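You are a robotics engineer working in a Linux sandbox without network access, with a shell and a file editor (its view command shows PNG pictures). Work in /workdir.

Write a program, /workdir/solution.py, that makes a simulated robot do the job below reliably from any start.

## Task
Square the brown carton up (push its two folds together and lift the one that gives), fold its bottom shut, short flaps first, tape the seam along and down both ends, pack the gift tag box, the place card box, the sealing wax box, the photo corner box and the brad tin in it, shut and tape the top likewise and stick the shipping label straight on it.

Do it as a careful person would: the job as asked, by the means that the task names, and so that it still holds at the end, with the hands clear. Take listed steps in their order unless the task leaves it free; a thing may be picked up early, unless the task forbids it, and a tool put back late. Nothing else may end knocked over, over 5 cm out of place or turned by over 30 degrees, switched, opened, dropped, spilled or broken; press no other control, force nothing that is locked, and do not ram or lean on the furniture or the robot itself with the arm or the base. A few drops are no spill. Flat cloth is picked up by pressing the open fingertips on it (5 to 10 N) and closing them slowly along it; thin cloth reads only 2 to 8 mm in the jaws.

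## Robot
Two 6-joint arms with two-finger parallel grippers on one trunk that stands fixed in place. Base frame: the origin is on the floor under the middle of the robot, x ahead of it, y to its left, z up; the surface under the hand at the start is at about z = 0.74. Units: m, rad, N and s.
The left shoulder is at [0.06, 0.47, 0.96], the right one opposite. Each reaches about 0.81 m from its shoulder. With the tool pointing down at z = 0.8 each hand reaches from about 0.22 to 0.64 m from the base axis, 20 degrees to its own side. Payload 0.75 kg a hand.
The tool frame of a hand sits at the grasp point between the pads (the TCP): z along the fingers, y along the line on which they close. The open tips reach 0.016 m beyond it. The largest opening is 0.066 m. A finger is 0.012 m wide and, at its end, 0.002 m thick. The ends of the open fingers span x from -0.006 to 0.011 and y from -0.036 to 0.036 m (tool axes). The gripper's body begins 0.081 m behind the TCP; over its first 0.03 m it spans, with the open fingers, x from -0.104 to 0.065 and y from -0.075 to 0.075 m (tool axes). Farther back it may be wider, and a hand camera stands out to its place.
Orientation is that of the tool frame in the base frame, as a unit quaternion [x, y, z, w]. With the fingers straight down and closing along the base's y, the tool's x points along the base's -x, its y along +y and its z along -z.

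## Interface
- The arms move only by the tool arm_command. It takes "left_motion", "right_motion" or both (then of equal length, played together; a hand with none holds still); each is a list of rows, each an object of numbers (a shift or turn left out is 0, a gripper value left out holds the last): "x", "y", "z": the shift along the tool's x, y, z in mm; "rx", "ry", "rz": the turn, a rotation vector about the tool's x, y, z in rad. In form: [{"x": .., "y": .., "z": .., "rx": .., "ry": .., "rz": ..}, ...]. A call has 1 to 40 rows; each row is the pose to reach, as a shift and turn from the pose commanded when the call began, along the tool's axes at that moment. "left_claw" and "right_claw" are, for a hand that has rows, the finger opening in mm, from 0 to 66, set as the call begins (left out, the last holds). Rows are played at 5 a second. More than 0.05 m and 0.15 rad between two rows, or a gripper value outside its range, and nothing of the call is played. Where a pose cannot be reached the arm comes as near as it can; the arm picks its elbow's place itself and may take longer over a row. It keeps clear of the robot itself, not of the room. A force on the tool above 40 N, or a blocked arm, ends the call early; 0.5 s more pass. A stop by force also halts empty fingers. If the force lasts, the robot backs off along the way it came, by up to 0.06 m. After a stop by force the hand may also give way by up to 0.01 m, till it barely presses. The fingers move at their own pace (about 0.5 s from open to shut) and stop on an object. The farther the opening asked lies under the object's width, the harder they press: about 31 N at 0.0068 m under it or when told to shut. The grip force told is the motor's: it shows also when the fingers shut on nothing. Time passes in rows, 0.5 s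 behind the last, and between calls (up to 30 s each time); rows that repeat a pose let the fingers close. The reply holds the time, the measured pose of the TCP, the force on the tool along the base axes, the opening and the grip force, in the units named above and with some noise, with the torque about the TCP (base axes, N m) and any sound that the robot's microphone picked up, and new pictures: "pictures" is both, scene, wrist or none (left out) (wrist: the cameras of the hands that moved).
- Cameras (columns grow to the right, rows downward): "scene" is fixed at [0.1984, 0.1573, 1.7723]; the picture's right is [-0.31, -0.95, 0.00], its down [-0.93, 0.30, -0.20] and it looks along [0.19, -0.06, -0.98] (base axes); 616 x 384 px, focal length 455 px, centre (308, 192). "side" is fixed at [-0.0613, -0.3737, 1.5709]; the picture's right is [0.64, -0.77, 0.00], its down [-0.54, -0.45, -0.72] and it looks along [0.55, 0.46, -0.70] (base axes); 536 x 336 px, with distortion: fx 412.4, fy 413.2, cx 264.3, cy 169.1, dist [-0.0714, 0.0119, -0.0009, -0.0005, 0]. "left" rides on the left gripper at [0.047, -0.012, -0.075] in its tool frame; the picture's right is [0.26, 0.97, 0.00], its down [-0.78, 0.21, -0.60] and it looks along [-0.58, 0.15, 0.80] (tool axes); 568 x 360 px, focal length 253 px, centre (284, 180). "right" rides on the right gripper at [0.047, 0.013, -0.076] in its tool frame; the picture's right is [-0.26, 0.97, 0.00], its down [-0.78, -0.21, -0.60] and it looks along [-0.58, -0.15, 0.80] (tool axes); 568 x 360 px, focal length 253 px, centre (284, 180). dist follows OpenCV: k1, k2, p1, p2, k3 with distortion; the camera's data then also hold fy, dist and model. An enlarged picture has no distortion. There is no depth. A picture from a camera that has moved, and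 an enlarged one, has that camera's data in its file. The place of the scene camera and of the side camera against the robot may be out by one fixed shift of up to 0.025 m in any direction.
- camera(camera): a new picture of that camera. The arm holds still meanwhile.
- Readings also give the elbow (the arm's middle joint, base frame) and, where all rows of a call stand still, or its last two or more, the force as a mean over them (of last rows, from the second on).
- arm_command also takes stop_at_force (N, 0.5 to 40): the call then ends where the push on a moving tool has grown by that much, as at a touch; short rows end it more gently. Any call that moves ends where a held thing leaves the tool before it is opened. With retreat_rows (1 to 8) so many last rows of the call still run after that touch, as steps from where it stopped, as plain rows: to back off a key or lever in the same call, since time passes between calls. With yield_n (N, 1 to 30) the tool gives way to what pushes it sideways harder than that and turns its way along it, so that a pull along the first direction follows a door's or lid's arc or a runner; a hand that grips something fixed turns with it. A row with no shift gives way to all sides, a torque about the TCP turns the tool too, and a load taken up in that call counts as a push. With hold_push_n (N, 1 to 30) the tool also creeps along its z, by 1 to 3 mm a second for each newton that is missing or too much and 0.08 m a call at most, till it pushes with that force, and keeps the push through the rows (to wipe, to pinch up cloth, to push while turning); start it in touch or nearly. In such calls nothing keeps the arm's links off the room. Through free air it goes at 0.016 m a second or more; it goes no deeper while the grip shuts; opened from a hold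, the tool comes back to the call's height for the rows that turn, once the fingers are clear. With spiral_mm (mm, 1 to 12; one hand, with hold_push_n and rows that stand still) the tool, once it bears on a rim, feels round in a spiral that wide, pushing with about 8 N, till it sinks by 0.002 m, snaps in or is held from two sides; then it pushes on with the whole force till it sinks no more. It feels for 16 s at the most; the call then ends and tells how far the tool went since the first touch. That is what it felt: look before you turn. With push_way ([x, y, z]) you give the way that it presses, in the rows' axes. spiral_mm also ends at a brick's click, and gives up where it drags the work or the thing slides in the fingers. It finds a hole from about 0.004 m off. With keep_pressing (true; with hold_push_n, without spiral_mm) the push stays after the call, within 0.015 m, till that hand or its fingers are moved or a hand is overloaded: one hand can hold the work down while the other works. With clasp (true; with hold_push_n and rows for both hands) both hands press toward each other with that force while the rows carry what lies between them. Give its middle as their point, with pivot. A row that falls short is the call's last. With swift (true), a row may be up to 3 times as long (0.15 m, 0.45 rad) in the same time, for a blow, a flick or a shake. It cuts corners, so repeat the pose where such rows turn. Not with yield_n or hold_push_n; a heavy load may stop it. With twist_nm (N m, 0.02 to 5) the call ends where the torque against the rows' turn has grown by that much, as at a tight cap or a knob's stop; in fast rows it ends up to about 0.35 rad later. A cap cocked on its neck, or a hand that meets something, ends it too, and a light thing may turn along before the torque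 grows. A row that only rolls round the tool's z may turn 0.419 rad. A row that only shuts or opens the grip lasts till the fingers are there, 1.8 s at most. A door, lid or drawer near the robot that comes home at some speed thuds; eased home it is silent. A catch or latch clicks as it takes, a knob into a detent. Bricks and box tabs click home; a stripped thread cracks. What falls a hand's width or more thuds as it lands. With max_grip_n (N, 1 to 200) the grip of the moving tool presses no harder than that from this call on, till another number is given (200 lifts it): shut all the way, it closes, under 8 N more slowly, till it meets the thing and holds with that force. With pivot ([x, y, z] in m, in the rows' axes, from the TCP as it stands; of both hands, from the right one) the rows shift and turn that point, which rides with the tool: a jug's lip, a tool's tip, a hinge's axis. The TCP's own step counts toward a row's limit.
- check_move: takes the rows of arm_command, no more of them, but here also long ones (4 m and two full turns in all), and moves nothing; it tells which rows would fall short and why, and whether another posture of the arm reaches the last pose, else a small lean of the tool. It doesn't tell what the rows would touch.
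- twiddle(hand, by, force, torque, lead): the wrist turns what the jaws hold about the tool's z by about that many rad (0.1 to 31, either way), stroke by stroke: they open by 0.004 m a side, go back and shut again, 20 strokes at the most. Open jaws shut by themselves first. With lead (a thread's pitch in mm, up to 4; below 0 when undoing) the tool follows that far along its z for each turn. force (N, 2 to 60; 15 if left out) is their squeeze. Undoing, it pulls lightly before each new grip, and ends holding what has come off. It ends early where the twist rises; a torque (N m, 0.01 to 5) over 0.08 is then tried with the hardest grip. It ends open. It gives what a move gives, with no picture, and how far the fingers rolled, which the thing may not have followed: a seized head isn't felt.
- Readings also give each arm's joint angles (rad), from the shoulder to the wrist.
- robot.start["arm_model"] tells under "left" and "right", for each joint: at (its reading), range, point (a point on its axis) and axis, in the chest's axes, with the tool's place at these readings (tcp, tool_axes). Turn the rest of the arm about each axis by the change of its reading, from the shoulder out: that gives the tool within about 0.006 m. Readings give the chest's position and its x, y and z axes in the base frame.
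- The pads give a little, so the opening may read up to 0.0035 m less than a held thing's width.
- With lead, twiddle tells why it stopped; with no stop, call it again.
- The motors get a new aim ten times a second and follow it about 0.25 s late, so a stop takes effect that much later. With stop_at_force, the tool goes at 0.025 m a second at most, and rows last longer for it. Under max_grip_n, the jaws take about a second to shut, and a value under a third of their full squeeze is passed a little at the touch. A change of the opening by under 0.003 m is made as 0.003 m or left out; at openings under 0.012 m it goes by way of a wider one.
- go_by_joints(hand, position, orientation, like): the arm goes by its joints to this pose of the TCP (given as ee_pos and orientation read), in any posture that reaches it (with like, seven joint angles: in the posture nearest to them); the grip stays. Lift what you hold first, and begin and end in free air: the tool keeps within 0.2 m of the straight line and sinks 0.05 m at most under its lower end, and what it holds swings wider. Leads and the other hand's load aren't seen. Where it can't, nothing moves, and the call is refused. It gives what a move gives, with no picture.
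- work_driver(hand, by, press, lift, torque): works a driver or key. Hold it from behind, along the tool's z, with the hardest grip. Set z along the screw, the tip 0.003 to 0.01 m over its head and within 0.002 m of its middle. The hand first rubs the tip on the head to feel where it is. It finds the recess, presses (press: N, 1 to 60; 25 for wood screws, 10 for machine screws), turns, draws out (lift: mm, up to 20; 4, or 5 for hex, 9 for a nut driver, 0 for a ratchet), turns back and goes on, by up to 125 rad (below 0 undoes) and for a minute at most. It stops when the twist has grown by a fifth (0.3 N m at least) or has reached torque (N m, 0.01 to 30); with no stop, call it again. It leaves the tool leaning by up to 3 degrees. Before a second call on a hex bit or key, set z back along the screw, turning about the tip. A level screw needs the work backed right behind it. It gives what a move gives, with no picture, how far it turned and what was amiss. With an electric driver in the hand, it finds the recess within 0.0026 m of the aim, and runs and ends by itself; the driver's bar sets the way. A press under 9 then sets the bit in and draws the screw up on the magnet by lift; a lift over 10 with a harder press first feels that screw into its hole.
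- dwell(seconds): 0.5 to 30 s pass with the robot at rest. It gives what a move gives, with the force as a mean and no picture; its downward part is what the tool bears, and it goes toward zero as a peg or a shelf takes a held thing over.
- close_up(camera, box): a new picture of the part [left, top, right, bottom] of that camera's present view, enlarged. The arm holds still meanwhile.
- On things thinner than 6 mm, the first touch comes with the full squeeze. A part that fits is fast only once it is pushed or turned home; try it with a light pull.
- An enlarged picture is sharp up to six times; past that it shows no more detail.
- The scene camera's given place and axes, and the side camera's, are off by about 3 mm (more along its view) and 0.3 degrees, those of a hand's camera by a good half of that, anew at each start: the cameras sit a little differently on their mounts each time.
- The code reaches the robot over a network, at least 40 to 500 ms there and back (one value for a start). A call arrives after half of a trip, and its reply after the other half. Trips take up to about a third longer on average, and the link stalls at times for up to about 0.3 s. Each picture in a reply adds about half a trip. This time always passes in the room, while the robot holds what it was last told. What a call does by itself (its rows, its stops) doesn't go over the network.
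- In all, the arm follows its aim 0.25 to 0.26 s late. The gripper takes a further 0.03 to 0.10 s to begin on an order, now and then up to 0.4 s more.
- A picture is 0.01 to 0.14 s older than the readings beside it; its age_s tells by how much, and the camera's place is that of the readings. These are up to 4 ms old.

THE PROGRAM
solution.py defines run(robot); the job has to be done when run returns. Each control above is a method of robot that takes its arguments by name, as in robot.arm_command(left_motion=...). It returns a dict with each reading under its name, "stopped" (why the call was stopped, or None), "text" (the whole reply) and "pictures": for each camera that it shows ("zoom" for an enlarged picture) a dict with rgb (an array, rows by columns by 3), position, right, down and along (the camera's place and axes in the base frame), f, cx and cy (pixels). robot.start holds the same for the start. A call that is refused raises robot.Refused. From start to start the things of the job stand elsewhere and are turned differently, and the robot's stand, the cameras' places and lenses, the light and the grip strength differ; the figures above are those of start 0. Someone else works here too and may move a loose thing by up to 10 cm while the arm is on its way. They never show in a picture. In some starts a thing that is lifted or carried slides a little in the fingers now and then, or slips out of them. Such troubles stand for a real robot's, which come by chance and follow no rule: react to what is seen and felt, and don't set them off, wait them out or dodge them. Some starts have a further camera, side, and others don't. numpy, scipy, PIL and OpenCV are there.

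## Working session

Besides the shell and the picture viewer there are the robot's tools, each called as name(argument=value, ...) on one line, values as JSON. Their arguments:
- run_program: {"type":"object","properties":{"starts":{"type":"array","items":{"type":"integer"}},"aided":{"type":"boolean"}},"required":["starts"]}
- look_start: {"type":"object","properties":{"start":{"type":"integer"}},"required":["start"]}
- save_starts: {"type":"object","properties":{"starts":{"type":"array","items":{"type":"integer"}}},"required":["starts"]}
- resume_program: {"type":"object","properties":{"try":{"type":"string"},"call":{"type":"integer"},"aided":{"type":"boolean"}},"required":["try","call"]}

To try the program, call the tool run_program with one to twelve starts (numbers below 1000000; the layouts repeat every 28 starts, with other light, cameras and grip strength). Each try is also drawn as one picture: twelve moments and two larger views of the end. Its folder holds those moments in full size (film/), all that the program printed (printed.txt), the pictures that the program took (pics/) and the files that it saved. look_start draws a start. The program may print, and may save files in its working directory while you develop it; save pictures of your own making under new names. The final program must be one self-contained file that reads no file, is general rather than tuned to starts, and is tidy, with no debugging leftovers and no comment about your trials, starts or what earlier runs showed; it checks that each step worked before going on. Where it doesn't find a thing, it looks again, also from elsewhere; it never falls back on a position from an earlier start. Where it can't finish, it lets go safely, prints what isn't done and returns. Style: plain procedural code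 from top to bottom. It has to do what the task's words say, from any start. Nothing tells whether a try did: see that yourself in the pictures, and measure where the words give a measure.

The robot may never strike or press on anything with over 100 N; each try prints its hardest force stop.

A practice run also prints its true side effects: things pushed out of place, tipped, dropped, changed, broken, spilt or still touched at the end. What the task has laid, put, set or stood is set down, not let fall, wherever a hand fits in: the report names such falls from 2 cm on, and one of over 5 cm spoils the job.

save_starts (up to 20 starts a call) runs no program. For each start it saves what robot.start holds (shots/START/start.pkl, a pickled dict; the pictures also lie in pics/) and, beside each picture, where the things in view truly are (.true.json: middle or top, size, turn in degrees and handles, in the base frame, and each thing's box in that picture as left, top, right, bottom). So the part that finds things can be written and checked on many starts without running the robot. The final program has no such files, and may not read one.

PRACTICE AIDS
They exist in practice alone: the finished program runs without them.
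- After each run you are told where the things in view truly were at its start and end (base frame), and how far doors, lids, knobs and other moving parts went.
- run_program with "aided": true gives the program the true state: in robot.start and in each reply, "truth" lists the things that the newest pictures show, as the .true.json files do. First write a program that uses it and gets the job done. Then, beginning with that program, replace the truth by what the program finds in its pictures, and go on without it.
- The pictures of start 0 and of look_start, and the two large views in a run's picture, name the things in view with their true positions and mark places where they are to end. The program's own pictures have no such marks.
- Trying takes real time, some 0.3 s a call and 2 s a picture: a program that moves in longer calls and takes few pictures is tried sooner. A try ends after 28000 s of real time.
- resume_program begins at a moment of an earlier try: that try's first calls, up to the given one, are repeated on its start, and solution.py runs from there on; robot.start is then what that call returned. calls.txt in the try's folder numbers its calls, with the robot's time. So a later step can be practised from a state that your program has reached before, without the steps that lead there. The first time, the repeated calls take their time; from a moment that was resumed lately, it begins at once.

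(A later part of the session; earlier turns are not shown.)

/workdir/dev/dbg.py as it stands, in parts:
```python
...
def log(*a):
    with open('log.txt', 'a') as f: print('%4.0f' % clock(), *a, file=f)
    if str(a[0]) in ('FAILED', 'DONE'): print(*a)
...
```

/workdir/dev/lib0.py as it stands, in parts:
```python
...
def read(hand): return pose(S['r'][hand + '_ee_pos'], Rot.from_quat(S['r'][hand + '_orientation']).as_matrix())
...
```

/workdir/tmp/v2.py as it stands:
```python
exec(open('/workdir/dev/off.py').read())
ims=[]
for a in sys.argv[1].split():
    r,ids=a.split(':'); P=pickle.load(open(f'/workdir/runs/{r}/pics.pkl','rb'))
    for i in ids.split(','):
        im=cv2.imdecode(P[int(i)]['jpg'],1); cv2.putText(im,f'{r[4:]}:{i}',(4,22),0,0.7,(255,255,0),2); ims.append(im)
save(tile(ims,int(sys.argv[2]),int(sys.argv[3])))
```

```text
truly, parts that move: brown carton back bottom flap turns from 90 (shut) to 0 (open) degrees: 0 at the start, -1.5 to 90.5 on the way, 90 at the end; brown carton front bottom flap turns from 90 (shut) to 0 (open) degrees: 0 at the start, -1.4 to 90.4 on the way, 90 at the end; brown carton left bottom flap turns from 90 (shut) to 0 (open) degrees: 0 at the start, 0 to 159.7 on the way, 89.7 at the end; brown carton right bottom flap turns from 90 (shut) to 0 (open) degrees: -0 at the start, -0 to 164 on the way, 89.7 at the end; brown carton left wall turns from 90 (shut) to 0 (open) degrees: 2 at the start, 2 to 125.4 on the way, 87.4 at the end; brown carton back wall turns from 90 (shut) to 0 (open) degrees: 178 at the start, 54.6 to 178 on the way, 92.6 at the end; brown carton left top flap turns from 90 (shut) to 0 (open) degrees: 0 at the start, 0 to 162.6 on the way, 96.9 at the end; brown carton back top flap turns from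 90 (shut) to 0 (open) degrees: 0 at the start, -2.3 to 90.5 on the way, 90.4 at the end
DONE []

start 63: the program ran to its end; ended at 1558 s after 894 calls; force stops 2, the hardest at 40 N; side effects: none; picture: runs/128_start63/film.png
truly, at the start (base frame, m): brown carton middle [0.423, 0.044, 0.742], turned -101.0 degrees; gift tag box middle [0.475, 0.331, 0.759], turned -93.0 degrees; brown carton inside top [0.381, 0.052, 0.818], turned -101.0 degrees; place card box middle [0.475, 0.241, 0.76], turned -87.0 degrees; sealing wax box middle [0.34, 0.331, 0.757], turned -87.0 degrees; photo corner box middle [0.365, 0.241, 0.758], turned -93.0 degrees; brad tin middle [0.285, 0.242, 0.756], turned -90.0 degrees; shipping label middle [0.36, -0.463, 0.815], turned -125.0 degrees; order tray middle [0.39, 0.286, 0.745], turned -90.0 degrees; brown carton back bottom flap middle [0.31, -0.087, 0.751], turned to 0.0 degrees (shut 90.0, open 0.0); teal t-shirt middle [0.631, 0.523, 0.776], its own corners (two of the hem, then the upper outer ends) [[0.635, 0.444, 0.745], [0.627, 0.516, 0.745], [0.729, 0.572, 0.745], [0.554, 0.468, 0.745]], the middle of its top edge [0.654, 0.607, 0.749], 20% lying open; brown carton back wall middle [0.394, -0.103, 0.751], turned to 178.0 degrees (shut 90.0, open 0.0); washing tub middle [0.64, 0.52, 0.775], turned 0.0 degrees; brown carton front bottom flap middle [0.338, 0.06, 0.742], turned to 0.0 degrees (shut 90.0, open 0.0); brown carton left bottom flap middle [0.348, 0.094, 0.748], turned to 0.0 degrees (shut 90.0, open 0.0); brown carton left wall middle [0.429, 0.078, 0.748], turned to 2.0 degrees (shut 90.0, open 0.0)
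truly, at the end (base frame, m): brown carton middle [0.427, 0.027, 0.79], turned -37.0 degrees; gift tag box middle [0.363, -0.04, 0.759], turned 145.0 degrees; brown carton inside top [0.381, -0.034, 0.748], turned -37.0 degrees; place card box middle [0.38, -0.039, 0.787], turned 144.0 degrees; sealing wax box middle [0.416, -0.069, 0.759], turned 144.0 degrees; photo corner box middle [0.397, -0.019, 0.815], turned 144.0 degrees; brad tin middle [0.365, -0.064, 0.813], turned 139.0 degrees; shipping label middle [0.371, -0.047, 0.84], turned -127.0 degrees; label feeder middle [0.381, -0.478, 0.777], turned -125.0 degrees
truly, parts that move: brown carton back bottom flap turns from 90 (shut) to 0 (open) degrees: 0 at the start, -1.5 to 90.4 on the way, 90 at the end; brown carton back wall turns from 90 (shut) to 0 (open) degrees: 178 at the start, 56.6 to 178 on the way, 92.6 at the end; brown carton front bottom flap turns from 90 (shut) to 0 (open) degrees: 0 at the start, -1.4 to 90.4 on the way, 90 at the end; brown carton left bottom flap turns from 90 (shut) to 0 (open) degrees: 0 at the start, 0 to 162.6 on the way, 89.7 at the end; brown carton left wall turns from 90 (shut) to 0 (open) degrees: 2 at the start, 2 to 123.4 on the way, 87.4 at the end; brown carton back top flap turns from 90 (shut) to 0 (open) degrees: 0 at the start, -1.2 to 90.4 on the way, 90.3 at the end; brown carton front top flap turns from 90 (shut) to 0 (open) degrees: 0 at the start, -0.6 to 90.4 on the way, 90.4 at the end; brown carton left top flap turns from 90 (shut) to 0 (open) degrees: 0 at the start, 0 to 172 on the way, 93.2 at the end
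FAILED square_up square_up Failed stopped in row 2 (left hand): the force on the tool passed its limit at 40 N (th ['square_up:1347', 'open_out:1308', 'withdraw:1296', 'go:445', 'play:2232', 'play:403', 'carry_on:416']
FAILED square_up square_up Failed stopped in row 2 (left hand): the force on the tool passed its limit at 40 N (th ['square_up:1347', 'open_out:1308', 'withdraw:1296', 'go:445', 'play:2232', 'play:403', 'carry_on:416']
DONE []

start 66: the program ran to its end; ended at 1380 s after 888 calls; force stops 14, the hardest at 40 N; side effects: none; picture: runs/128_start66/film.png
truly, at the start (base frame, m): brown carton middle [0.494, 0.116, 0.742], turned -87.0 degrees; gift tag box middle [0.609, 0.429, 0.759], turned -90.0 degrees; brown carton inside top [0.452, 0.114, 0.818], turned -87.0 degrees; place card box middle [0.615, 0.34, 0.76], turned -84.0 degrees; sealing wax box middle [0.474, 0.421, 0.757], turned -84.0 degrees; photo corner box middle [0.505, 0.333, 0.758], turned -90.0 degrees; brad tin middle [0.425, 0.328, 0.756], turned -87.0 degrees; shipping label middle [0.566, -0.38, 0.815], turned -105.0 degrees; brown carton back bottom flap middle [0.415, -0.038, 0.751], turned to 0.0 degrees (shut 90.0, open 0.0); brown carton right bottom flap middle [0.42, -0.072, 0.744], turned to -0.0 degrees (shut 90.0, open 0.0); order tray middle [0.527, 0.379, 0.745], turned -87.0 degrees; brown carton front bottom flap middle [0.408, 0.112, 0.742], turned to 0.0 degrees (shut 90.0, open 0.0); brown carton left bottom flap middle [0.41, 0.147, 0.748], turned to 0.0 degrees (shut 90.0, open 0.0); brown carton back wall middle [0.501, -0.034, 0.751], turned to 178.0 degrees (shut 90.0, open 0.0); brown carton left wall middle [0.493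, 0.151, 0.748], turned to 2.0 degrees (shut 90.0, open 0.0); brown carton left top flap middle [0.575, 0.155, 0.748], turned to 0.0 degrees (shut 90.0, open 0.0)
truly, at the end (base frame, m): brown carton middle [0.474, 0.058, 0.79], turned -38.0 degrees; gift tag box middle [0.4, -0.005, 0.76], turned 138.0 degrees; brown carton inside top [0.427, -0.002, 0.748], turned -38.0 degrees; place card box middle [0.428, -0.006, 0.787], turned 144.0 degrees; sealing wax box middle [0.446, -0.031, 0.758], turned 143.0 degrees; photo corner box middle [0.445, 0.013, 0.815], turned 145.0 degrees; brad tin middle [0.414, -0.039, 0.813], turned 148.0 degrees; shipping label middle [0.566, -0.38, 0.815], turned -105.0 degrees
truly, parts that move: brown carton back bottom flap turns from 90 (shut) to 0 (open) degrees: 0 at the start, -1.4 to 90.5 on the way, 89.9 at the end; brown carton right bottom flap turns from 90 (shut) to 0 (open) degrees: -0 at the start, -0 to 162.5 on the way, 89.7 at the end; brown carton front bottom flap turns from 90 (shut) to 0 (open) degrees: 0 at the start, -1.4 to 90.4 on the way, 89.9 at the end; brown carton left bottom flap turns from 90 (shut) to 0 (open) degrees: 0 at the start, 0 to 163.1 on the way, 89.7 at the end; brown carton back wall turns from 90 (shut) to 0 (open) degrees: 178 at the start, 53.6 to 178 on the way, 92.6 at the end; brown carton left wall turns from 90 (shut) to 0 (open) degrees: 2 at the start, 2 to 126.4 on the way, 87.4 at the end; brown carton left top flap turns from 90 (shut) to 0 (open) degrees: 0 at the start, 0 to 165.5 on the way, 97.4 at the end; brown carton back top flap turns from 90 (shut) to 0 (open) degrees: 0 at the start, -1.4 to 90.5 on the way, 90 at the end
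let_go Failed stopped in row 3 (right hand): the force on the tool passed its limit at 40 N (t ['let_go:2149', 'rise:1179', 'go:445', 'play:2232', 'play:403', 'carry_on:416']
FAILED lay_strip4 let_go Failed stopped in row 3 (right hand): the force on the tool passed its limit at 40 N (t ['let_go:2149', 'rise:1179', 'go:445', 'play:2232', 'play:403', 'carry_on:416']
FAILED lay_strip4 let_go Failed stopped in row 3 (right hand): the force on the tool passed its limit at 40 N (t ['let_go:2149', 'rise:1179', 'go:445', 'play:2232', 'play:403', 'carry_on:416']
FAILED lay_strip4 lay_strip Failed stopped (right hand): the force on the tool passed its limit at 40 N (the readin ['lay_strip:1866', 'strip_holds:1858', 'approach:497', 'travel:377', 'hop:351']
FAILED lay_strip4 let_go Failed stopped in row 3 (right hand): the force on the tool passed its limit at 40 N (t ['let_go:2149', 'rise:1179', 'go:445', 'play:2232', 'play:403', 'carry_on:416']
FAILED lay_strip4 let_go Failed stopped in row 3 (right hand): the force on the tool passed its limit at 40 N (t ['let_go:2149', 'rise:1179', 'go:445', 'play:2232', 'play:403', 'carry_on:416']
FAILED lay_strip4 let_go Failed stopped in row 3 (right hand): the force on the tool passed its limit at 40 N (t ['let_go:2149', 'rise:1179', 'go:445', 'play:2232', 'play:403', 'carry_on:416']
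FAILED lay_strip4 lay_strip Failed stopped (right hand): the force on the tool passed its limit at 40 N (the readin ['lay_strip:1866', 'strip_holds:1858', 'approach:497', 'travel:377', 'hop:351']
FAILED lay_strip4 let_go Failed stopped in row 3 (right hand): the force on the tool passed its limit at 40 N (t ['let_go:2149', 'rise:1179', 'go:445', 'play:2232', 'play:403', 'carry_on:416']
FAILED lay_strip4 let_go Failed stopped in row 3 (right hand): the force on the tool passed its limit at 40 N (t ['let_go:2149', 'rise:1179', 'go:445', 'play:2232', 'play:403', 'carry_on:416']
FAILED lay_strip4 let_go Failed stopped in row 3 (right hand): the force on the tool passed its limit at 40 N (t ['let_go:2149', 'rise:1179', 'go:445', 'play:2232', 'play:403', 'carry_on:416']
FAILED lay_strip4 lay_strip Failed stopped (right hand): the force on the tool passed its limit at 40 N (the readin ['lay_strip:1866', 'strip_holds:1858', 'approach:497', 'travel:377', 'hop:351']
FAILED lay_strip4 let_go Failed stopped in row 3 (right hand): the force on the tool passed its limit at 40 N (t ['let_go:2149', 'rise:1179', 'go:445', 'play:2232', 'play:403', 'carry_on:416']

start 67: the program ran to its end; ended at 224 s after 144 calls; force stops 4, the hardest at 50 N; side effects: none; picture: runs/128_start67/film.png
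truly, at the start (base frame, m): brown carton middle [0.43, 0.09, 0.742], turned -90.0 degrees; gift tag box middle [0.304, 0.262, 0.759], turned 87.0 degrees; brown carton inside top [0.388, 0.09, 0.818], turned -90.0 degrees; place card box middle [0.304, 0.352, 0.76], turned 93.0 degrees; sealing wax box middle [0.439, 0.262, 0.757], turned 93.0 degrees; photo corner box middle [0.414, 0.352, 0.758], turned 87.0 degrees; brad tin middle [0.494, 0.352, 0.756], turned 90.0 degrees; shipping label middle [0.369, -0.461, 0.815], turned -60.0 degrees; brown carton back bottom flap middle [0.344, -0.06, 0.751], turned to 0.0 degrees (shut 90.0, open 0.0); brown carton back wall middle [0.43, -0.06, 0.751], turned to 178.0 degrees (shut 90.0, open 0.0); order tray middle [0.389, 0.307, 0.745], turned 90.0 degrees; brown carton front bottom flap middle [0.344, 0.09, 0.742], turned to 0.0 degrees (shut 90.0, open 0.0); brown carton back top flap middle [0.517, -0.06, 0.751], turned to 0.0 degrees (shut 90.0, open 0.0); brown carton left bottom flap middle [0.348, 0.125, 0.748], turned to 0.0 degrees (shut 90.0, open 0.0); blue tape gun middle [0.453, -0.246, 0.769], turned 17.0 degrees; brown carton left wall middle [0.43, 0.125, 0.748], turned to 2.0 degrees (shut 90.0, open 0.0)
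truly, at the end (base frame, m): brown carton middle [0.407, 0.066, 0.742], turned -83.0 degrees; gift tag box middle [0.306, 0.246, 0.759], turned 89.0 degrees; brown carton inside top [0.366, 0.061, 0.819], turned -83.0 degrees; place card box middle [0.303, 0.336, 0.76], turned 95.0 degrees; sealing wax box middle [0.449, 0.251, 0.757], turned 95.0 degrees; photo corner box middle [0.413, 0.339, 0.758], turned 89.0 degrees; brad tin middle [0.493, 0.341, 0.756], turned 91.0 degrees; shipping label middle [0.369, -0.461, 0.815], turned -60.0 degrees; label feeder middle [0.391, -0.448, 0.777], turned -60.0 degrees
truly, parts that move: brown carton back bottom flap turns from 90 (shut) to 0 (open) degrees: 0 at the start, 0 to 0 on the way, 0 at the end; brown carton back wall turns from 90 (shut) to 0 (open) degrees: 178 at the start, 94.9 to 178 on the way, 159.2 at the end; brown carton front bottom flap turns from 90 (shut) to 0 (open) degrees: 0 at the start, 0 to 3.1 on the way, 1.3 at the end; brown carton back top flap turns from 90 (shut) to 0 (open) degrees: 0 at the start, -2.2 to 0 on the way, -1.1 at the end; brown carton left bottom flap turns from 90 (shut) to 0 (open) degrees: 0 at the start, -2.6 to 0.6 on the way, -1.2 at the end; brown carton left wall turns from 90 (shut) to 0 (open) degrees: 2 at the start, 2 to 85.1 on the way, 20.8 at the end; brown carton front top flap turns from 90 (shut) to 0 (open) degrees: 0 at the start, 0 to 0.5 on the way, 0.5 at the end; brown carton left top flap turns from 90 (shut) to 0 (open) degrees: 0 at the start, -0.3 to 0 on the way, -0.3 at the end
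FAILED square_up square_up Failed stopped in row 22 (left hand): the force on the tool passed its limit at 40 N (t ['square_up:1347', 'open_out:1327', 'go:445', 'play:2232', 'play:403', 'carry_on:416']
FAILED square_up square_up Failed stopped in row 2 (right hand): the force on the tool passed its limit at 40 N (t ['square_up:1345', 'slide_flat:1233', 'go:445', 'play:2232', 'play:403', 'carry_on:416']
FAILED square_up square_up Failed stopped in row 2 (right hand): the force on the tool passed its limit at 50 N (t ['square_up:1345', 'slide_flat:1233', 'go:445', 'play:2232', 'play:403', 'carry_on:416']
FAILED square_up square_up Failed stopped in row 2 (right hand): the force on the tool passed its limit at 48 N (t ['square_up:1345', 'slide_flat:1233', 'go:445', 'play:2232', 'play:403', 'carry_on:416']

start 70: the program ran to its end; ended at 745 s after 445 calls; force stops 0; side effects: none; picture: runs/128_start70/film.png
truly, at the start (base frame, m): brown carton middle [0.465, 0.162, 0.742], turned -83.0 degrees; gift tag box middle [0.52, 0.44, 0.759], turned -93.0 degrees; brown carton inside top [0.424, 0.157, 0.818], turned -83.0 degrees; place card box middle [0.52, 0.35, 0.76], turned -87.0 degrees; sealing wax box middle [0.385, 0.44, 0.757], turned -87.0 degrees; photo corner box middle [0.41, 0.35, 0.758], turned -93.0 degrees; brad tin middle [0.33, 0.35, 0.756], turned -90.0 degrees; shipping label middle [0.448, -0.367, 0.815], turned -113.0 degrees; brown carton back bottom flap middle [0.399, 0.003, 0.751], turned to 0.0 degrees (shut 90.0, open 0.0); brown carton right bottom flap middle [0.407, -0.032, 0.744], turned to -0.0 degrees (shut 90.0, open 0.0); order tray middle [0.435, 0.395, 0.745], turned -90.0 degrees; brown carton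 front bottom flap middle [0.38, 0.152, 0.742], turned to 0.0 degrees (shut 90.0, open 0.0); brown carton back wall middle [0.484, 0.014, 0.751], turned to 178.0 degrees (shut 90.0, open 0.0); brown carton left bottom flap middle [0.379, 0.187, 0.748], turned to 0.0 degrees (shut 90.0, open 0.0); blue tape gun middle [0.418, -0.193, 0.769], turned -6.0 degrees; brown carton left wall middle [0.461, 0.197, 0.748], turned to 2.0 degrees (shut 90.0, open 0.0)
truly, at the end (base frame, m): brown carton middle [0.315, 0.148, 0.742], turned -85.0 degrees; gift tag box middle [0.52, 0.44, 0.759], turned -93.0 degrees; brown carton inside top [0.273, 0.144, 0.818], turned -85.0 degrees; place card box middle [0.52, 0.35, 0.76], turned -87.0 degrees; sealing wax box middle [0.385, 0.44, 0.757], turned -87.0 degrees; photo corner box middle [0.41, 0.35, 0.758], turned -93.0 degrees; brad tin middle [0.33, 0.35, 0.756], turned -90.0 degrees; shipping label middle [0.448, -0.367, 0.815], turned -113.0 degrees; order tray middle [0.435, 0.395, 0.745], turned -90.0 degrees; teal t-shirt middle [0.631, 0.623, 0.776], its own corners (two of the hem, then the upper outer ends) [[0.635, 0.544, 0.745], [0.627, 0.616, 0.745], [0.729, 0.672, 0.745], [0.554, 0.568, 0.745]], the middle of its top edge [0.654, 0.707, 0.749], 20% lying open
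truly, parts that move: brown carton back bottom flap turns from 90 (shut) to 0 (open) degrees: 0 at the start, 0 to 0.1 on the way, 0.1 at the end; brown carton right bottom flap turns from 90 (shut) to 0 (open) degrees: -0 at the start, -0 to 0.4 on the way, 0.4 at the end; brown carton front bottom flap turns from 90 (shut) to 0 (open) degrees: 0 at the start, 0 to 1 on the way, 0.9 at the end; brown carton back wall turns from 90 (shut) to 0 (open) degrees: 178 at the start, 57.6 to 178 on the way, 106.9 at the end; brown carton left bottom flap turns from 90 (shut) to 0 (open) degrees: 0 at the start, -0.2 to 0.1 on the way, 0.1 at the end; brown carton left wall turns from 90 (shut) to 0 (open) degrees: 2 at the start, 2 to 122.4 on the way, 73.1 at the end; brown carton back top flap turns from 90 (shut) to 0 (open) degrees: 0 at the start, 0 to 0.1 on the way, 0.1 at the end; brown carton left top flap turns from 90 (shut) to 0 (open) degrees: 0 at the start, 0 to 1.5 on the way, 0.9 at the end
FAILED stand_on_top stand_on_top Failed something is in the way beside the carton ['stand_on_top:1404', 'turn_over:1373']
FAILED fold_shut fold_shut Failed the carton could not be moved to where it is taped ['fold_shut:1543', 'drag_to:1496']
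FAILED fold_shut fold_shut Failed the carton could not be moved to where it is taped ['fold_shut:1543', 'drag_to:1496']
FAILED fold_shut fold_shut Failed the carton could not be moved to where it is taped ['fold_shut:1543', 'drag_to:1496']
FAILED fold_shut fold_shut Failed the carton could not be moved to where it is taped ['fold_shut:1543', 'drag_to:1496']

start 71: the program ran to its end; ended at 825 s after 589 calls; force stops 0; side effects: none; picture: runs/128_start71/film.png
truly, at the start (base frame, m): brown carton middle [0.436, 0.148, 0.742], turned -90.0 degrees; gift tag box middle [0.518, 0.432, 0.759], turned -94.0 degrees; brown carton inside top [0.394, 0.148, 0.818], turned -90.0 degrees; place card box middle [0.517, 0.342, 0.76], turned -88.0 degrees; sealing wax box middle [0.383, 0.433, 0.757], turned -88.0 degrees; photo corner box middle [0.407, 0.343, 0.758], turned -94.0 degrees; brad tin middle [0.327, 0.344, 0.756], turned -91.0 degrees; shipping label middle [0.365, -0.387, 0.815], turned -82.0 degrees; brown carton back bottom flap middle [0.35, -0.002, 0.751], turned to 0.0 degrees (shut 90.0, open 0.0); brown carton front bottom flap middle [0.349, 0.148, 0.742], turned to 0.0 degrees (shut 90.0, open 0.0); brown carton back wall middle [0.436, -0.002, 0.751], turned to 178.0 degrees (shut 90.0, open 0.0); brown carton left bottom flap middle [0.353, 0.183, 0.748], turned to 0.0 degrees (shut 90.0, open 0.0); order tray middle [0.432, 0.388, 0.745], turned -91.0 degrees; brown carton left wall middle [0.435, 0.183, 0.748], turned to 2.0 degrees (shut 90.0, open 0.0); brown carton back top flap middle [0.522, -0.001, 0.751], turned to 0.0 degrees (shut 90.0, open 0.0); brown carton front top flap middle [0.522, 0.149, 0.742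], turned to 0.0 degrees (shut 90.0, open 0.0)
truly, at the end (base frame, m): brown carton middle [0.323, 0.11, 0.79], turned 95.0 degrees; gift tag box middle [0.419, 0.103, 0.76], turned -86.0 degrees; brown carton inside top [0.4, 0.116, 0.748], turned 95.0 degrees; place card box middle [0.517, 0.342, 0.76], turned -88.0 degrees; sealing wax box middle [0.431, 0.435, 0.795], turned -65.0 degrees; photo corner box middle [0.407, 0.343, 0.758], turned -94.0 degrees; brad tin middle [0.327, 0.344, 0.756], turned -91.0 degrees; shipping label middle [0.365, -0.387, 0.815], turned -82.0 degrees; label feeder middle [0.391, -0.383, 0.777], turned -82.0 degrees
truly, parts that move: brown carton back bottom flap turns from 90 (shut) to 0 (open) degrees: 0 at the start, -1.5 to 90.6 on the way, 90.3 at the end; brown carton front bottom flap turns from 90 (shut) to 0 (open) degrees: 0 at the start, -1.4 to 90.5 on the way, 90.3 at the end; brown carton back wall turns from 90 (shut) to 0 (open) degrees: 178 at the start, 53.5 to 178 on the way, 92.6 at the end; brown carton left bottom flap turns from 90 (shut) to 0 (open) degrees: 0 at the start, 0 to 160.5 on the way, 90 at the end; brown carton left wall turns from 90 (shut) to 0 (open) degrees: 2 at the start, 2 to 126.5 on the way, 87.4 at the end; brown carton back top flap turns from 90 (shut) to 0 (open) degrees: 0 at the start, -2.3 to 2.1 on the way, 1.4 at the end; brown carton front top flap turns from 90 (shut) to 0 (open) degrees: 0 at the start, -0.3 to 1.6 on the way, -0.2 at the end; brown carton left top flap turns from 90 (shut) to 0 (open) degrees: 0 at the start, 0 to 0 on the way, -0 at the end
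FAILED pack pack Failed the sealing wax box is not to be seen ['pack:2007', 'look_for:1017']
FAILED pack pack Failed the sealing wax box is not to be seen ['pack:2007', 'look_for:1017']
FAILED pack pack Failed the sealing wax box is not to be seen ['pack:2007', 'look_for:1017']
FAILED pack pack Failed the sealing wax box is not to be seen ['pack:2007', 'look_for:1017']

start 78: the program ran to its end; ended at 1475 s after 849 calls; force stops 0; side effects: none; picture: runs/128_start78/film.png
truly, at the start (base frame, m): brown carton middle [0.429, 0.092, 0.742], turned -93.0 degrees; gift tag box middle [0.52, 0.39, 0.759], turned -93.0 degrees; brown carton inside top [0.387, 0.094, 0.819], turned -93.0 degrees; place card box middle [0.52, 0.3, 0.76], turned -87.0 degrees; sealing wax box middle [0.385, 0.39, 0.757], turned -87.0 degrees; photo corner box middle [0.41, 0.3, 0.758], turned -93.0 degrees; brad tin middle [0.33, 0.3, 0.756], turned -90.0 degrees; shipping label middle [0.399, -0.458, 0.815], turned -75.0 degrees; brown carton back bottom flap middle [0.334, -0.053, 0.751], turned to 0.1 degrees (shut 90.0, open 0.0); brown carton back wall middle [0.421, -0.058, 0.751], turned to 178.0 degrees (shut 90.0, open 0.0); brown carton front bottom flap middle [0.343, 0.097, 0.742], turned to -0.1 degrees (shut 90.0, open 0.0); brown carton left bottom flap middle [0.349, 0.131, 0.748], turned to 0.1 degrees (shut 90.0, open 0.0); order tray middle [0.435, 0.345, 0.745], turned -90.0 degrees; brown carton left wall middle [0.431, 0.127, 0.748], turned to 2.0 degrees (shut 90.0, open 0.0); brown carton back top flap middle [0.507, -0.063, 0.751], turned to 0.1 degrees (shut 90.0, open 0.0); blue tape gun middle [0.415, -0.242, 0.769], turned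 0.0 degrees
truly, at the end (base frame, m): brown carton middle [0.434, 0.103, 0.79], turned -43.0 degrees; gift tag box middle [0.357, 0.045, 0.76], turned 140.0 degrees; brown carton inside top [0.382, 0.048, 0.748], turned -43.0 degrees; place card box middle [0.381, 0.043, 0.787], turned 139.0 degrees; sealing wax box middle [0.398, 0.017, 0.758], turned 139.0 degrees; photo corner box middle [0.4, 0.062, 0.815], turned 137.0 degrees; brad tin middle [0.364, 0.019, 0.813], turned 136.0 degrees; shipping label middle [0.37, 0.031, 0.84], turned -134.0 degrees; label feeder middle [0.424, -0.451, 0.777], turned -75.0 degrees
truly, parts that move: brown carton back bottom flap turns from 90 (shut) to 0 (open) degrees: 0.1 at the start, -1.5 to 90.7 on the way, 90 at the end; brown carton back wall turns from 90 (shut) to 0 (open) degrees: 178 at the start, 54.7 to 178 on the way, 92.6 at the end; brown carton front bottom flap turns from 90 (shut) to 0 (open) degrees: -0.1 at the start, -1.4 to 90.7 on the way, 90 at the end; brown carton left bottom flap turns from 90 (shut) to 0 (open) degrees: 0.1 at the start, 0 to 166.8 on the way, 89.7 at the end; brown carton left wall turns from 90 (shut) to 0 (open) degrees: 2 at the start, 2 to 125.4 on the way, 87.4 at the end; brown carton back top flap turns from 90 (shut) to 0 (open) degrees: 0.1 at the start, -0.9 to 90.5 on the way, 90.4 at the end; brown carton front top flap turns from 90 (shut) to 0 (open) degrees: -0.1 at the start, -0.5 to 90.5 on the way, 90.4 at the end; brown carton left top flap turns from 90 (shut) to 0 (open) degrees: 0.1 at the start, 0 to 162.8 on the way, 95.1 at the end
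FAILED lay_strip3 lay_strip Failed the tape gun has slid in the hand ['lay_strip:1872', 'pick_gun:1753', 'check_grip:1718']
DONE []

start 81: the program ran to its end; ended at 1847 s after 1205 calls; force stops 0; side effects: none; picture: runs/128_start81/film.png
truly, at the start (base frame, m): brown carton middle [0.458, -0.023, 0.742], turned -81.0 degrees; gift tag box middle [0.57, 0.29, 0.759], turned -93.0 degrees; brown carton inside top [0.417, -0.029, 0.818], turned -81.0 degrees; place card box middle [0.57, 0.2, 0.76], turned -87.0 degrees; sealing wax box middle [0.435, 0.29, 0.757], turned -87.0 degrees; photo corner box middle [0.46, 0.2, 0.758], turned -93.0 degrees; brad tin middle [0.38, 0.2, 0.756], turned -90.0 degrees; shipping label middle [0.525, -0.532, 0.815], turned -116.0 degrees; brown carton left bottom flap middle [0.371, -0.001, 0.748], turned to 0.0 degrees (shut 90.0, open 0.0); brown carton front bottom flap middle [0.373, -0.037, 0.742], turned to 0.0 degrees (shut 90.0, open 0.0); order tray middle [0.485, 0.245, 0.745], turned -90.0 degrees; brown carton back bottom flap middle [0.397, -0.185, 0.751], turned to 0.0 degrees (shut 90.0, open 0.0); brown carton left wall middle [0.453, 0.012, 0.748], turned to 2.0 degrees (shut 90.0, open 0.0); brown carton back wall middle [0.482, -0.171, 0.751], turned to 178.0 degrees (shut 90.0, open 0.0); brown carton left top flap middle [0.534, 0.025, 0.748], turned to 0.0 degrees (shut 90.0, open 0.0); brown carton front top flap middle [0.543, -0.009, 0.742], turned to 0.0 degrees (shut 90.0, open 0.0)
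truly, at the end (base frame, m): brown carton middle [0.357, -0.094, 0.79], turned 138.0 degrees; gift tag box middle [0.432, -0.034, 0.76], turned -40.0 degrees; brown carton inside top [0.409, -0.037, 0.748], turned 138.0 degrees; place card box middle [0.411, -0.03, 0.787], turned -40.0 degrees; sealing wax box middle [0.391, -0.008, 0.758], turned -40.0 degrees; photo corner box middle [0.392, -0.052, 0.815], turned -41.0 degrees; brad tin middle [0.427, -0.011, 0.813], turned 35.0 degrees; shipping label middle [0.525, -0.532, 0.815], turned -116.0 degrees; label feeder middle [0.548, -0.544, 0.777], turned -116.0 degrees
truly, parts that move: brown carton left bottom flap turns from 90 (shut) to 0 (open) degrees: 0 at the start, 0 to 160.7 on the way, 89.8 at the end; brown carton front bottom flap turns from 90 (shut) to 0 (open) degrees: 0 at the start, -1.4 to 90.4 on the way, 90.1 at the end; brown carton back bottom flap turns from 90 (shut) to 0 (open) degrees: 0 at the start, -1.4 to 90.5 on the way, 90.1 at the end; brown carton left wall turns from 90 (shut) to 0 (open) degrees: 2 at the start, 2 to 126.5 on the way, 87.4 at the end; brown carton back wall turns from 90 (shut) to 0 (open) degrees: 178 at the start, 53.5 to 178 on the way, 92.6 at the end; brown carton left top flap turns from 90 (shut) to 0 (open) degrees: 0 at the start, 0 to 165.1 on the way, 96.4 at the end; brown carton front top flap turns from 90 (shut) to 0 (open) degrees: 0 at the start, -0.8 to 90.5 on the way, 90.5 at the end; brown carton back top flap turns from 90 (shut) to 0 (open) degrees: 0 at the start, -1.8 to 90.4 on the way, 90.4 at the end
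FAILED lay_strip lay_strip Failed the tape gun has slid in the hand ['lay_strip:1872', 'pick_gun:1753', 'check_grip:1718']
FAILED lay_strip3 lay_strip Failed the tape gun has slid in the hand ['lay_strip:1879', 'pick_gun:1753', 'check_grip:1718']
FAILED lay_strip3 lay_strip Failed the tape gun has left the hand ['lay_strip:1880', 'put_gun_back:1769', 'see_grip:2248', 'see_grip:1709']
FAILED lay_strip3 lay_strip Failed the tape gun is not to be seen ['lay_strip:1876', 'look_for_gun:1723', 'look_for:1017']
FAILED lay_strip3 lay_strip Failed the tape gun is not to be seen ['lay_strip:1876', 'look_for_gun:1723', 'look_for:1017']
```

```bash
cd /workdir
./sm 128_start56 150; ./lg 128_start56 '' 150 | awk '$1>1395 && $1<1560' | cut -c1-150 | head -40
```

```text
128_start56 0 131 42 105 153 71 157 110 170 111 146 96 -> lay_strip4
   lay_strip2@309: 655 grip 80 F20 seat [10.5  0.   6.5  1.9] w22.0 roller [-109  -13   30]
   lay_strip2@309: 704 grip 86 F20 seat [11.4 -0.   9.   1. ] w21.7 roller [-111  262  -85]
   lay_strip4@733: 1485 heard: thud
   lay_strip4@733: 1485 FAILED lay_strip4 lay_strip Failed the tape gun has left the hand ['lay_strip:1874', 'put_gun_back:1769', 'see_grip:2248', 'see_grip:1709']
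   lay_strip4@733: 1595 FAILED lay_strip4 lay_strip Failed the right arm found no way ['lay_strip:1880', 'put_gun_back:1774', 'play:2232', 'play:403', 'carry_on:422', 'p
   lay_strip4@733: 1597 grip 199 F20 seat [21.7 -0.   7.4  5.8] w21.7 roller [-231  291  -56]
   lay_strip4@733: 1604 grip 201 F20 seat [29.5 -0.   8.3  3.9] w22.0 roller [-90 260 -11]
   lay_strip4@733: 1612 FAILED lay_strip4 let_go Failed the right arm found no way ['let_go:2153', 'put_gun_back:1774', 'play:2232', 'play:403', 'carry_on:420', 'hop:343
   lay_strip4@733: 1614 grip 203 F20 seat [32.5 -0.  11.1  5.8] w22.0 roller [-164  365  -43]
   lay_strip4@733: 1620 grip 205 F20 seat [41.5  0.  13.1  7.4] w21.7 roller [-209  308  -19]
   ...
1400 grip 170 F20 seat [0.3 0.  1.  2.5] w22.0 roller [-431   58  185]
1407 carton 172 upright [370  50] 134.9 [92 90 90 90 90] m0.78 d [-1  1] 
1424 grip 173 F20 seat [-0.   0.   1.7  1.1] w22.0 roller [-154    0   -6]
1443 grip 175 F20 seat [ 1.9 -0.   1.7  1.3] w22.0 roller [-108   -6   39]
1462 heard: snap
1462 grip 177 F20 seat [1.3 0.  0.2 1.7] w22.0 roller [-67   2  65]
1480 grip 179 F20 seat [ 1.1 -0.   5.9  3.8] w22.0 roller [-121  146  188]
1485 heard: thud
1485 FAILED lay_strip4 lay_strip Failed the tape gun has left the hand ['lay_strip:1874', 'put_gun_back:1769', 'see_grip:2248', 'see_grip:1709']
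1492 carton 181 upright [371  49] 135.1 [90 90 90 90 90] m0.96 d [ 1 -1] 
1492 taped scene 182 [1. 1.]
1498 taped right 183 [1. 1.]
1501 tape gun scene 184 [ 456 -299] -41.2 m0.20
1501 tape gun scene 185 [ 456 -299] -39.2 m0.21
1501 tape gun scene 186 [ 313 -204] -19.2 m0.49
1501 tape gun scene 187 [ 314 -204] -15.2 m0.53
1513 tape gun right 190 [ 312 -208] -57.5 m0.36
1516 SHORT right hand out of reach, approached as far as the arm can: row 6 (row 6: the arm would meet the robot's body; 
1526 SHORT right hand out of reach, approached as far as the arm can: row 17 (row 17: joint 6 at its end (1 is at the sho
1526 REFUSED go_by_joints right it found no way there; nothing moved [ 0.69 -0.01  2.56  2.23  0.58 -3.05] [ 0.67 -0.06  0.    2.61 -0.73 -0.67 -0.05]
1526 REFUSED go_by_joints right it found no way there; nothing moved [ 0.69 -0.01  2.56  2.23  0.58 -3.05] [ 0.68 -0.05  0.    2.58  0.75 -0.05 -1.55]
1529 REFUSED go_by_joints right it found no way there; nothing moved [ 0.68 -0.04  2.58  1.49  0.27 -2.3 ] [ 0.68 -0.05  0.    2.58  0.75 -0.05 -1.55]
1532 REFUSED go_by_joints right it found no way there; nothing moved [ 0.68 -0.04  2.58  0.96 -0.04 -1.74] [ 0.67 -0.06  0.    2.61 -0.73 -0.67 -0.05]
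1532 REFUSED go_by_joints right it found no way there; nothing moved [ 0.68 -0.04  2.58  0.96 -0.04 -1.74] [ 0.67 -0.06  0.    2.6   0.01 -0.36 -0.8 ]
1541 grip 191 F20 seat [ 7.9  0.  -1.6  2.8] w22.0 roller [-178  250  -13]
1541 REFUSED go_by_joints right it found no way there; nothing moved [ 0.82 -0.36  2.76 -0.08 -0.67 -0.4 ] [ 0.37  0.22  0.    1.41  1.63  1.48 -1.54]
1541 REFUSED go_by_joints right it found no way there; nothing moved [ 0.82 -0.36  2.76 -0.08 -0.67 -0.4 ] [ 0.59 -0.07  0.    2.08  0.76  0.41 -0.96]
1545 REFUSED go_by_joints right it found no way there; nothing moved [ 0.7  -0.22  2.44  0.28 -0.14 -0.63] [ 0.59 -0.07  0.    2.08  0.76  0.41 -0.96]
1555 grip 193 F20 seat [4.3 0.  3.  2.2] w22.0 roller [-445   51  174]
```

```bash
cd /workdir; ./lg 128_start81 '' 150 | awk '$1>1380' | grep -v "tape gun \(scene\|right\)" | cut -c1-150 | tail -32; echo; ./lg 128_start66 '' 170 | awk '/MARK lay_strip4/{f=1} f' | cut -c1-170 | head -22
```

```text
1533 taped scene 262 [1. 1.]
1538 taped right 263 [1. 1.]
1568 grip 269 F26 seat [-1.5  0.  -0.4  1.3] w22.0 roller [-265  282  -14]
1574 grip 271 F27 seat [-1.   0.  -1.5  2. ] w22.0 roller [-339   47  187]
1580 grip 273 F27 seat [-1.4  0.  -0.3  1.7] w22.0 roller [-31 124 205]
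1585 grip 275 F26 seat [2.8 0.  4.9 1.2] w22.0 roller [-264  283  -20]
1625 grip 284 F26 seat [-2.5  0.   0.2  1.5] w22.0 roller [-244  302  -11]
1632 grip 286 F26 seat [-2.9  0.   0.6  1.4] w21.7 roller [-332   50  186]
1637 grip 288 F26 seat [1.2 0.  2.5 1.7] w22.0 roller [-25 121 200]
1642 grip 290 F26 seat [0.5 0.  3.4 0.8] w22.0 roller [-280  289  -12]
1682 grip 299 F26 seat [-17.1   0.   10.8  20.3] w21.7 roller [-381  208  -10]
1682 FAILED lay_strip3 lay_strip Failed the tape gun has slid in the hand ['lay_strip:1879', 'pick_gun:1753', 'check_grip:1718']
1684 grip 301 F26 seat [-17.3   0.    9.9  19.6] w21.7 roller [-385  204   79]
1688 grip 303 F26 seat [-16.5   0.    9.2  20.7] w21.7 roller [-247  312  -13]
1706 carton 307 upright [410 -37] 137.7 [92 90 81 90 90] m0.93 d [-1 -1] 
1706 taped scene 308 [1. 1.]
1711 taped right 309 [1. 1.]
1737 grip 315 F26 seat [-1.7  0.   0.2  1. ] w22.0 roller [-264  299  -14]
1743 grip 317 F26 seat [-0.9  0.  -0.1  2.1] w22.0 roller [-340   44  188]
1748 grip 319 F26 seat [-1.3  0.   0.9  2. ] w22.0 roller [-33 123 204]
1752 heard: thud
1752 grip 321 F26 seat [ -2.5  -0.  142.6   4.8] w20.0 roller [-288  312 -150]
1755 STOP arm_command stopped in row 3 (right hand): the held thing left the tool; the commanded  l [ 259  700 1008] F[0 0 0] r [ 448 -363 1062] F[-1 
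1760 FAILED lay_strip3 lay_strip Failed the tape gun has left the hand ['lay_strip:1880', 'put_gun_back:1769', 'see_grip:2248', 'see_grip:1709']
1764 carton 323 upright [411 -35] 137.7 [92 90 90 90 90] m0.93 d [1 1] 
1764 taped scene 324 [1. 1.]
1769 taped right 325 [1. 1.]
1802 FAILED lay_strip3 lay_strip Failed the tape gun is not to be seen ['lay_strip:1876', 'look_for_gun:1723', 'look_for:1017']
1806 carton 340 upright [410 -37] 137.7 [92 90 81 90 90] m0.93 d [-1 -1] 
1806 taped scene 341 [1. 1.]
1810 taped right 342 [1. 1.]
1842 FAILED lay_strip3 lay_strip Failed the tape gun is not to be seen ['lay_strip:1876', 'look_for_gun:1723', 'look_for:1017']

1255 MARK lay_strip4 call 794 real 915
1255 carton 214 upright [433  -5] 141.5 [92 90 90 90 90] m0.89 d [ 0 -1] 
1280 grip 218 F31 seat [ 0.  -0.  -1.2  2.1] w21.8 roller [-162  275  -14]
1286 grip 220 F31 seat [-1.   0.  -0.5  1.1] w21.8 roller [-337  106  188]
1293 carton 222 upright [432  -4] 141.3 [93 90 90 88 90] m0.79 d [0 1] 
1298 REFUSED go_by_joints right it found no way there; nothing moved [ 0.38  0.21  1.42  1.6  -0.45 -1.6 ] [ 0.34  0.36  0.    1.42  0.24 -0.58 -0.19]
1307 grip 223 F31 seat [-1.   0.   1.8  1.4] w21.8 roller [-153    0   -8]
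1313 STOP arm_command stopped in row 3 (right hand): the force on the tool passed its limit at 40 l [430   0 847] F[1 0 3] r [ 684 -173  858] F[-2 -1 -2]
1314 FAILED lay_strip4 lay_strip Failed stopped in row 3 (right hand): the force on the tool passed its limit at 40 N (t ['lay_strip:1873', 'run_tape:1819', 'roll:1798', 
1315 STOP arm_command stopped in row 3 (right hand): the force on the tool passed its limit at 40 l [430   0 847] F[-1  1  1] r [ 684 -179  853] F[-2 -1  1]
1316 FAILED lay_strip4 let_go Failed stopped in row 3 (right hand): the force on the tool passed its limit at 40 N (t ['let_go:2149', 'rise:1179', 'go:445', 'play:2232', 
1317 STOP arm_command stopped in row 3 (right hand): the force on the tool passed its limit at 40 l [430   0 847] F[0 1 0] r [ 683 -184  850] F[0 0 0]
1318 FAILED lay_strip4 let_go Failed stopped in row 3 (right hand): the force on the tool passed its limit at 40 N (t ['let_go:2149', 'rise:1179', 'go:445', 'play:2232', 
1319 STOP arm_command stopped in row 3 (right hand): the force on the tool passed its limit at 40 l [430   0 847] F[1 1 0] r [ 683 -189  847] F[0 0 1]
1320 FAILED lay_strip4 let_go Failed stopped in row 3 (right hand): the force on the tool passed its limit at 40 N (t ['let_go:2149', 'rise:1179', 'go:445', 'play:2232', 
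1320 carton 225 upright [433  -6] 141.8 [92 90 90 90 90] m0.57 d [ 1 -2] 
1320 taped scene 226 [0.769 1.   ]
1322 STOP go_by_joints stopped (right hand): the force on the tool passed its limit at 40 N (the r l [429   0 847] F[0 1 1] r [ 682 -191  847] F[-2 -2 -4]
1322 FAILED lay_strip4 lay_strip Failed stopped (right hand): the force on the tool passed its limit at 40 N (the readin ['lay_strip:1866', 'strip_holds:1858', 'approach:
1323 STOP arm_command stopped in row 3 (right hand): the force on the tool passed its limit at 40 l [429   0 847] F[-1  0  0] r [ 681 -193  845] F[-4 -1  1]
1324 FAILED lay_strip4 let_go Failed stopped in row 3 (right hand): the force on the tool passed its limit at 40 N (t ['let_go:2149', 'rise:1179', 'go:445', 'play:2232', 
1325 STOP arm_command stopped in row 3 (right hand): the force on the tool passed its limit at 40 l [429   0 847] F[0 1 0] r [ 681 -197  843] F[-7 -2  3]
```

```bash
cd /workdir; cat > tmp/g3.py <<'E'
import glob,re,sys,collections
import numpy as np
N=collections.Counter(); EV=[]
for d in sorted(sum((glob.glob(f'/workdir/runs/{p}_*') for p in sys.argv[1:]),[])):
    L=open(d+'/log.txt').read().split('\n'); prev=None; k=0; picks=0; ev=[]; F=0; last=None
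    for l in L:
        if 'tape gun right' in l and 'm0' in l: prev=np.array([0,0,0,2.]); k=0; last=None; continue
        g=re.search(r'grip \d+ F(\d+) seat \[([^\]]*)\] w\S+ roller \[([^\]]*)\]',l)
        out='left the hand' in l and 'FAILED' in l
        if (g or out) and prev is not None:
            k+=1; picks+=k==1
            if g:
                s=np.array(g[2].split(),float); r=np.array(g[3].split(),float); F=g[1]
                ph='raise' if k==1 else 'carry' if k==2 else 'wall' if abs(r[0]+153)<12 and abs(r[1])<25 else 'up' if abs(r[0]+108)<12 and abs(r[1])<25 else 'top' if abs(r[1])<25 and r[2]<100 else 'back' if r[2]>120 else 'away'
                N[ph]+=1; dd=s-prev; prev=s; last=ph
                if abs(dd[0])>7 or abs(dd[2])>8 or abs(dd[3])>7: ev.append(f'{l.split()[0]}:{ph}({dd[0]:.0f},{dd[2]:.0f},{dd[3]:.0f})')
            else: ev.append(f'{l.split()[0]}:OUT after {last}'); prev=None
    if ev: print(d[14:],f'F{F} picks {picks}',' '.join(ev[:9]))
    else: N['clean runs']+=1; N['clean picks']+=picks
print(N)
E
python3 tmp/g3.py 116 119 128; python3 tmp/v2.py "128_start66:222,223,224,225" 2 500
```

```text
116_start18 F33 picks 6 405:raise(-9,4,17) 873:raise(-14,11,26)
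116_start19 F28 picks 8 732:away(7,-0,1)
119_start19 F28 picks 9 737:raise(-13,15,32) 739:carry(-6,3,-7)
119_start22 F33 picks 14 314:raise(-13,17,19) 574:OUT after None 1433:carry(8,0,1) 1917:carry(10,6,0)
119_start23 F33 picks 4 488:carry(-8,4,1)
119_start24 F34 picks 4 810:raise(-4,8,-1)
119_start27 F33 picks 4 574:raise(2,-1,10) 580:carry(-4,4,-7) 1027:OUT after carry
128_start56 F20 picks 5 610:carry(-4,9,1) 1485:OUT after back 1541:raise(8,-2,1) 1597:away(12,4,4) 1604:away(8,1,-2) 1620:away(9,2,2) 1663:away(-1,1,7) 1672:away(0,0,-8)
128_start63 F24 picks 4 1415:back(8,10,-0)
128_start71 F33 picks 2 432:raise(-11,10,12)
128_start78 F33 picks 5 996:raise(-17,12,24) 1279:wall(6,9,-1)
128_start81 F26 picks 14 328:raise(-20,17,30) 1682:raise(-17,11,18) 1752:away(-1,142,3) 1760:OUT after away
Counter({'away': 207, 'raise': 179, 'carry': 179, 'back': 156, 'top': 139, 'wall': 136, 'up': 135, 'clean picks': 101, 'clean runs': 22})
```

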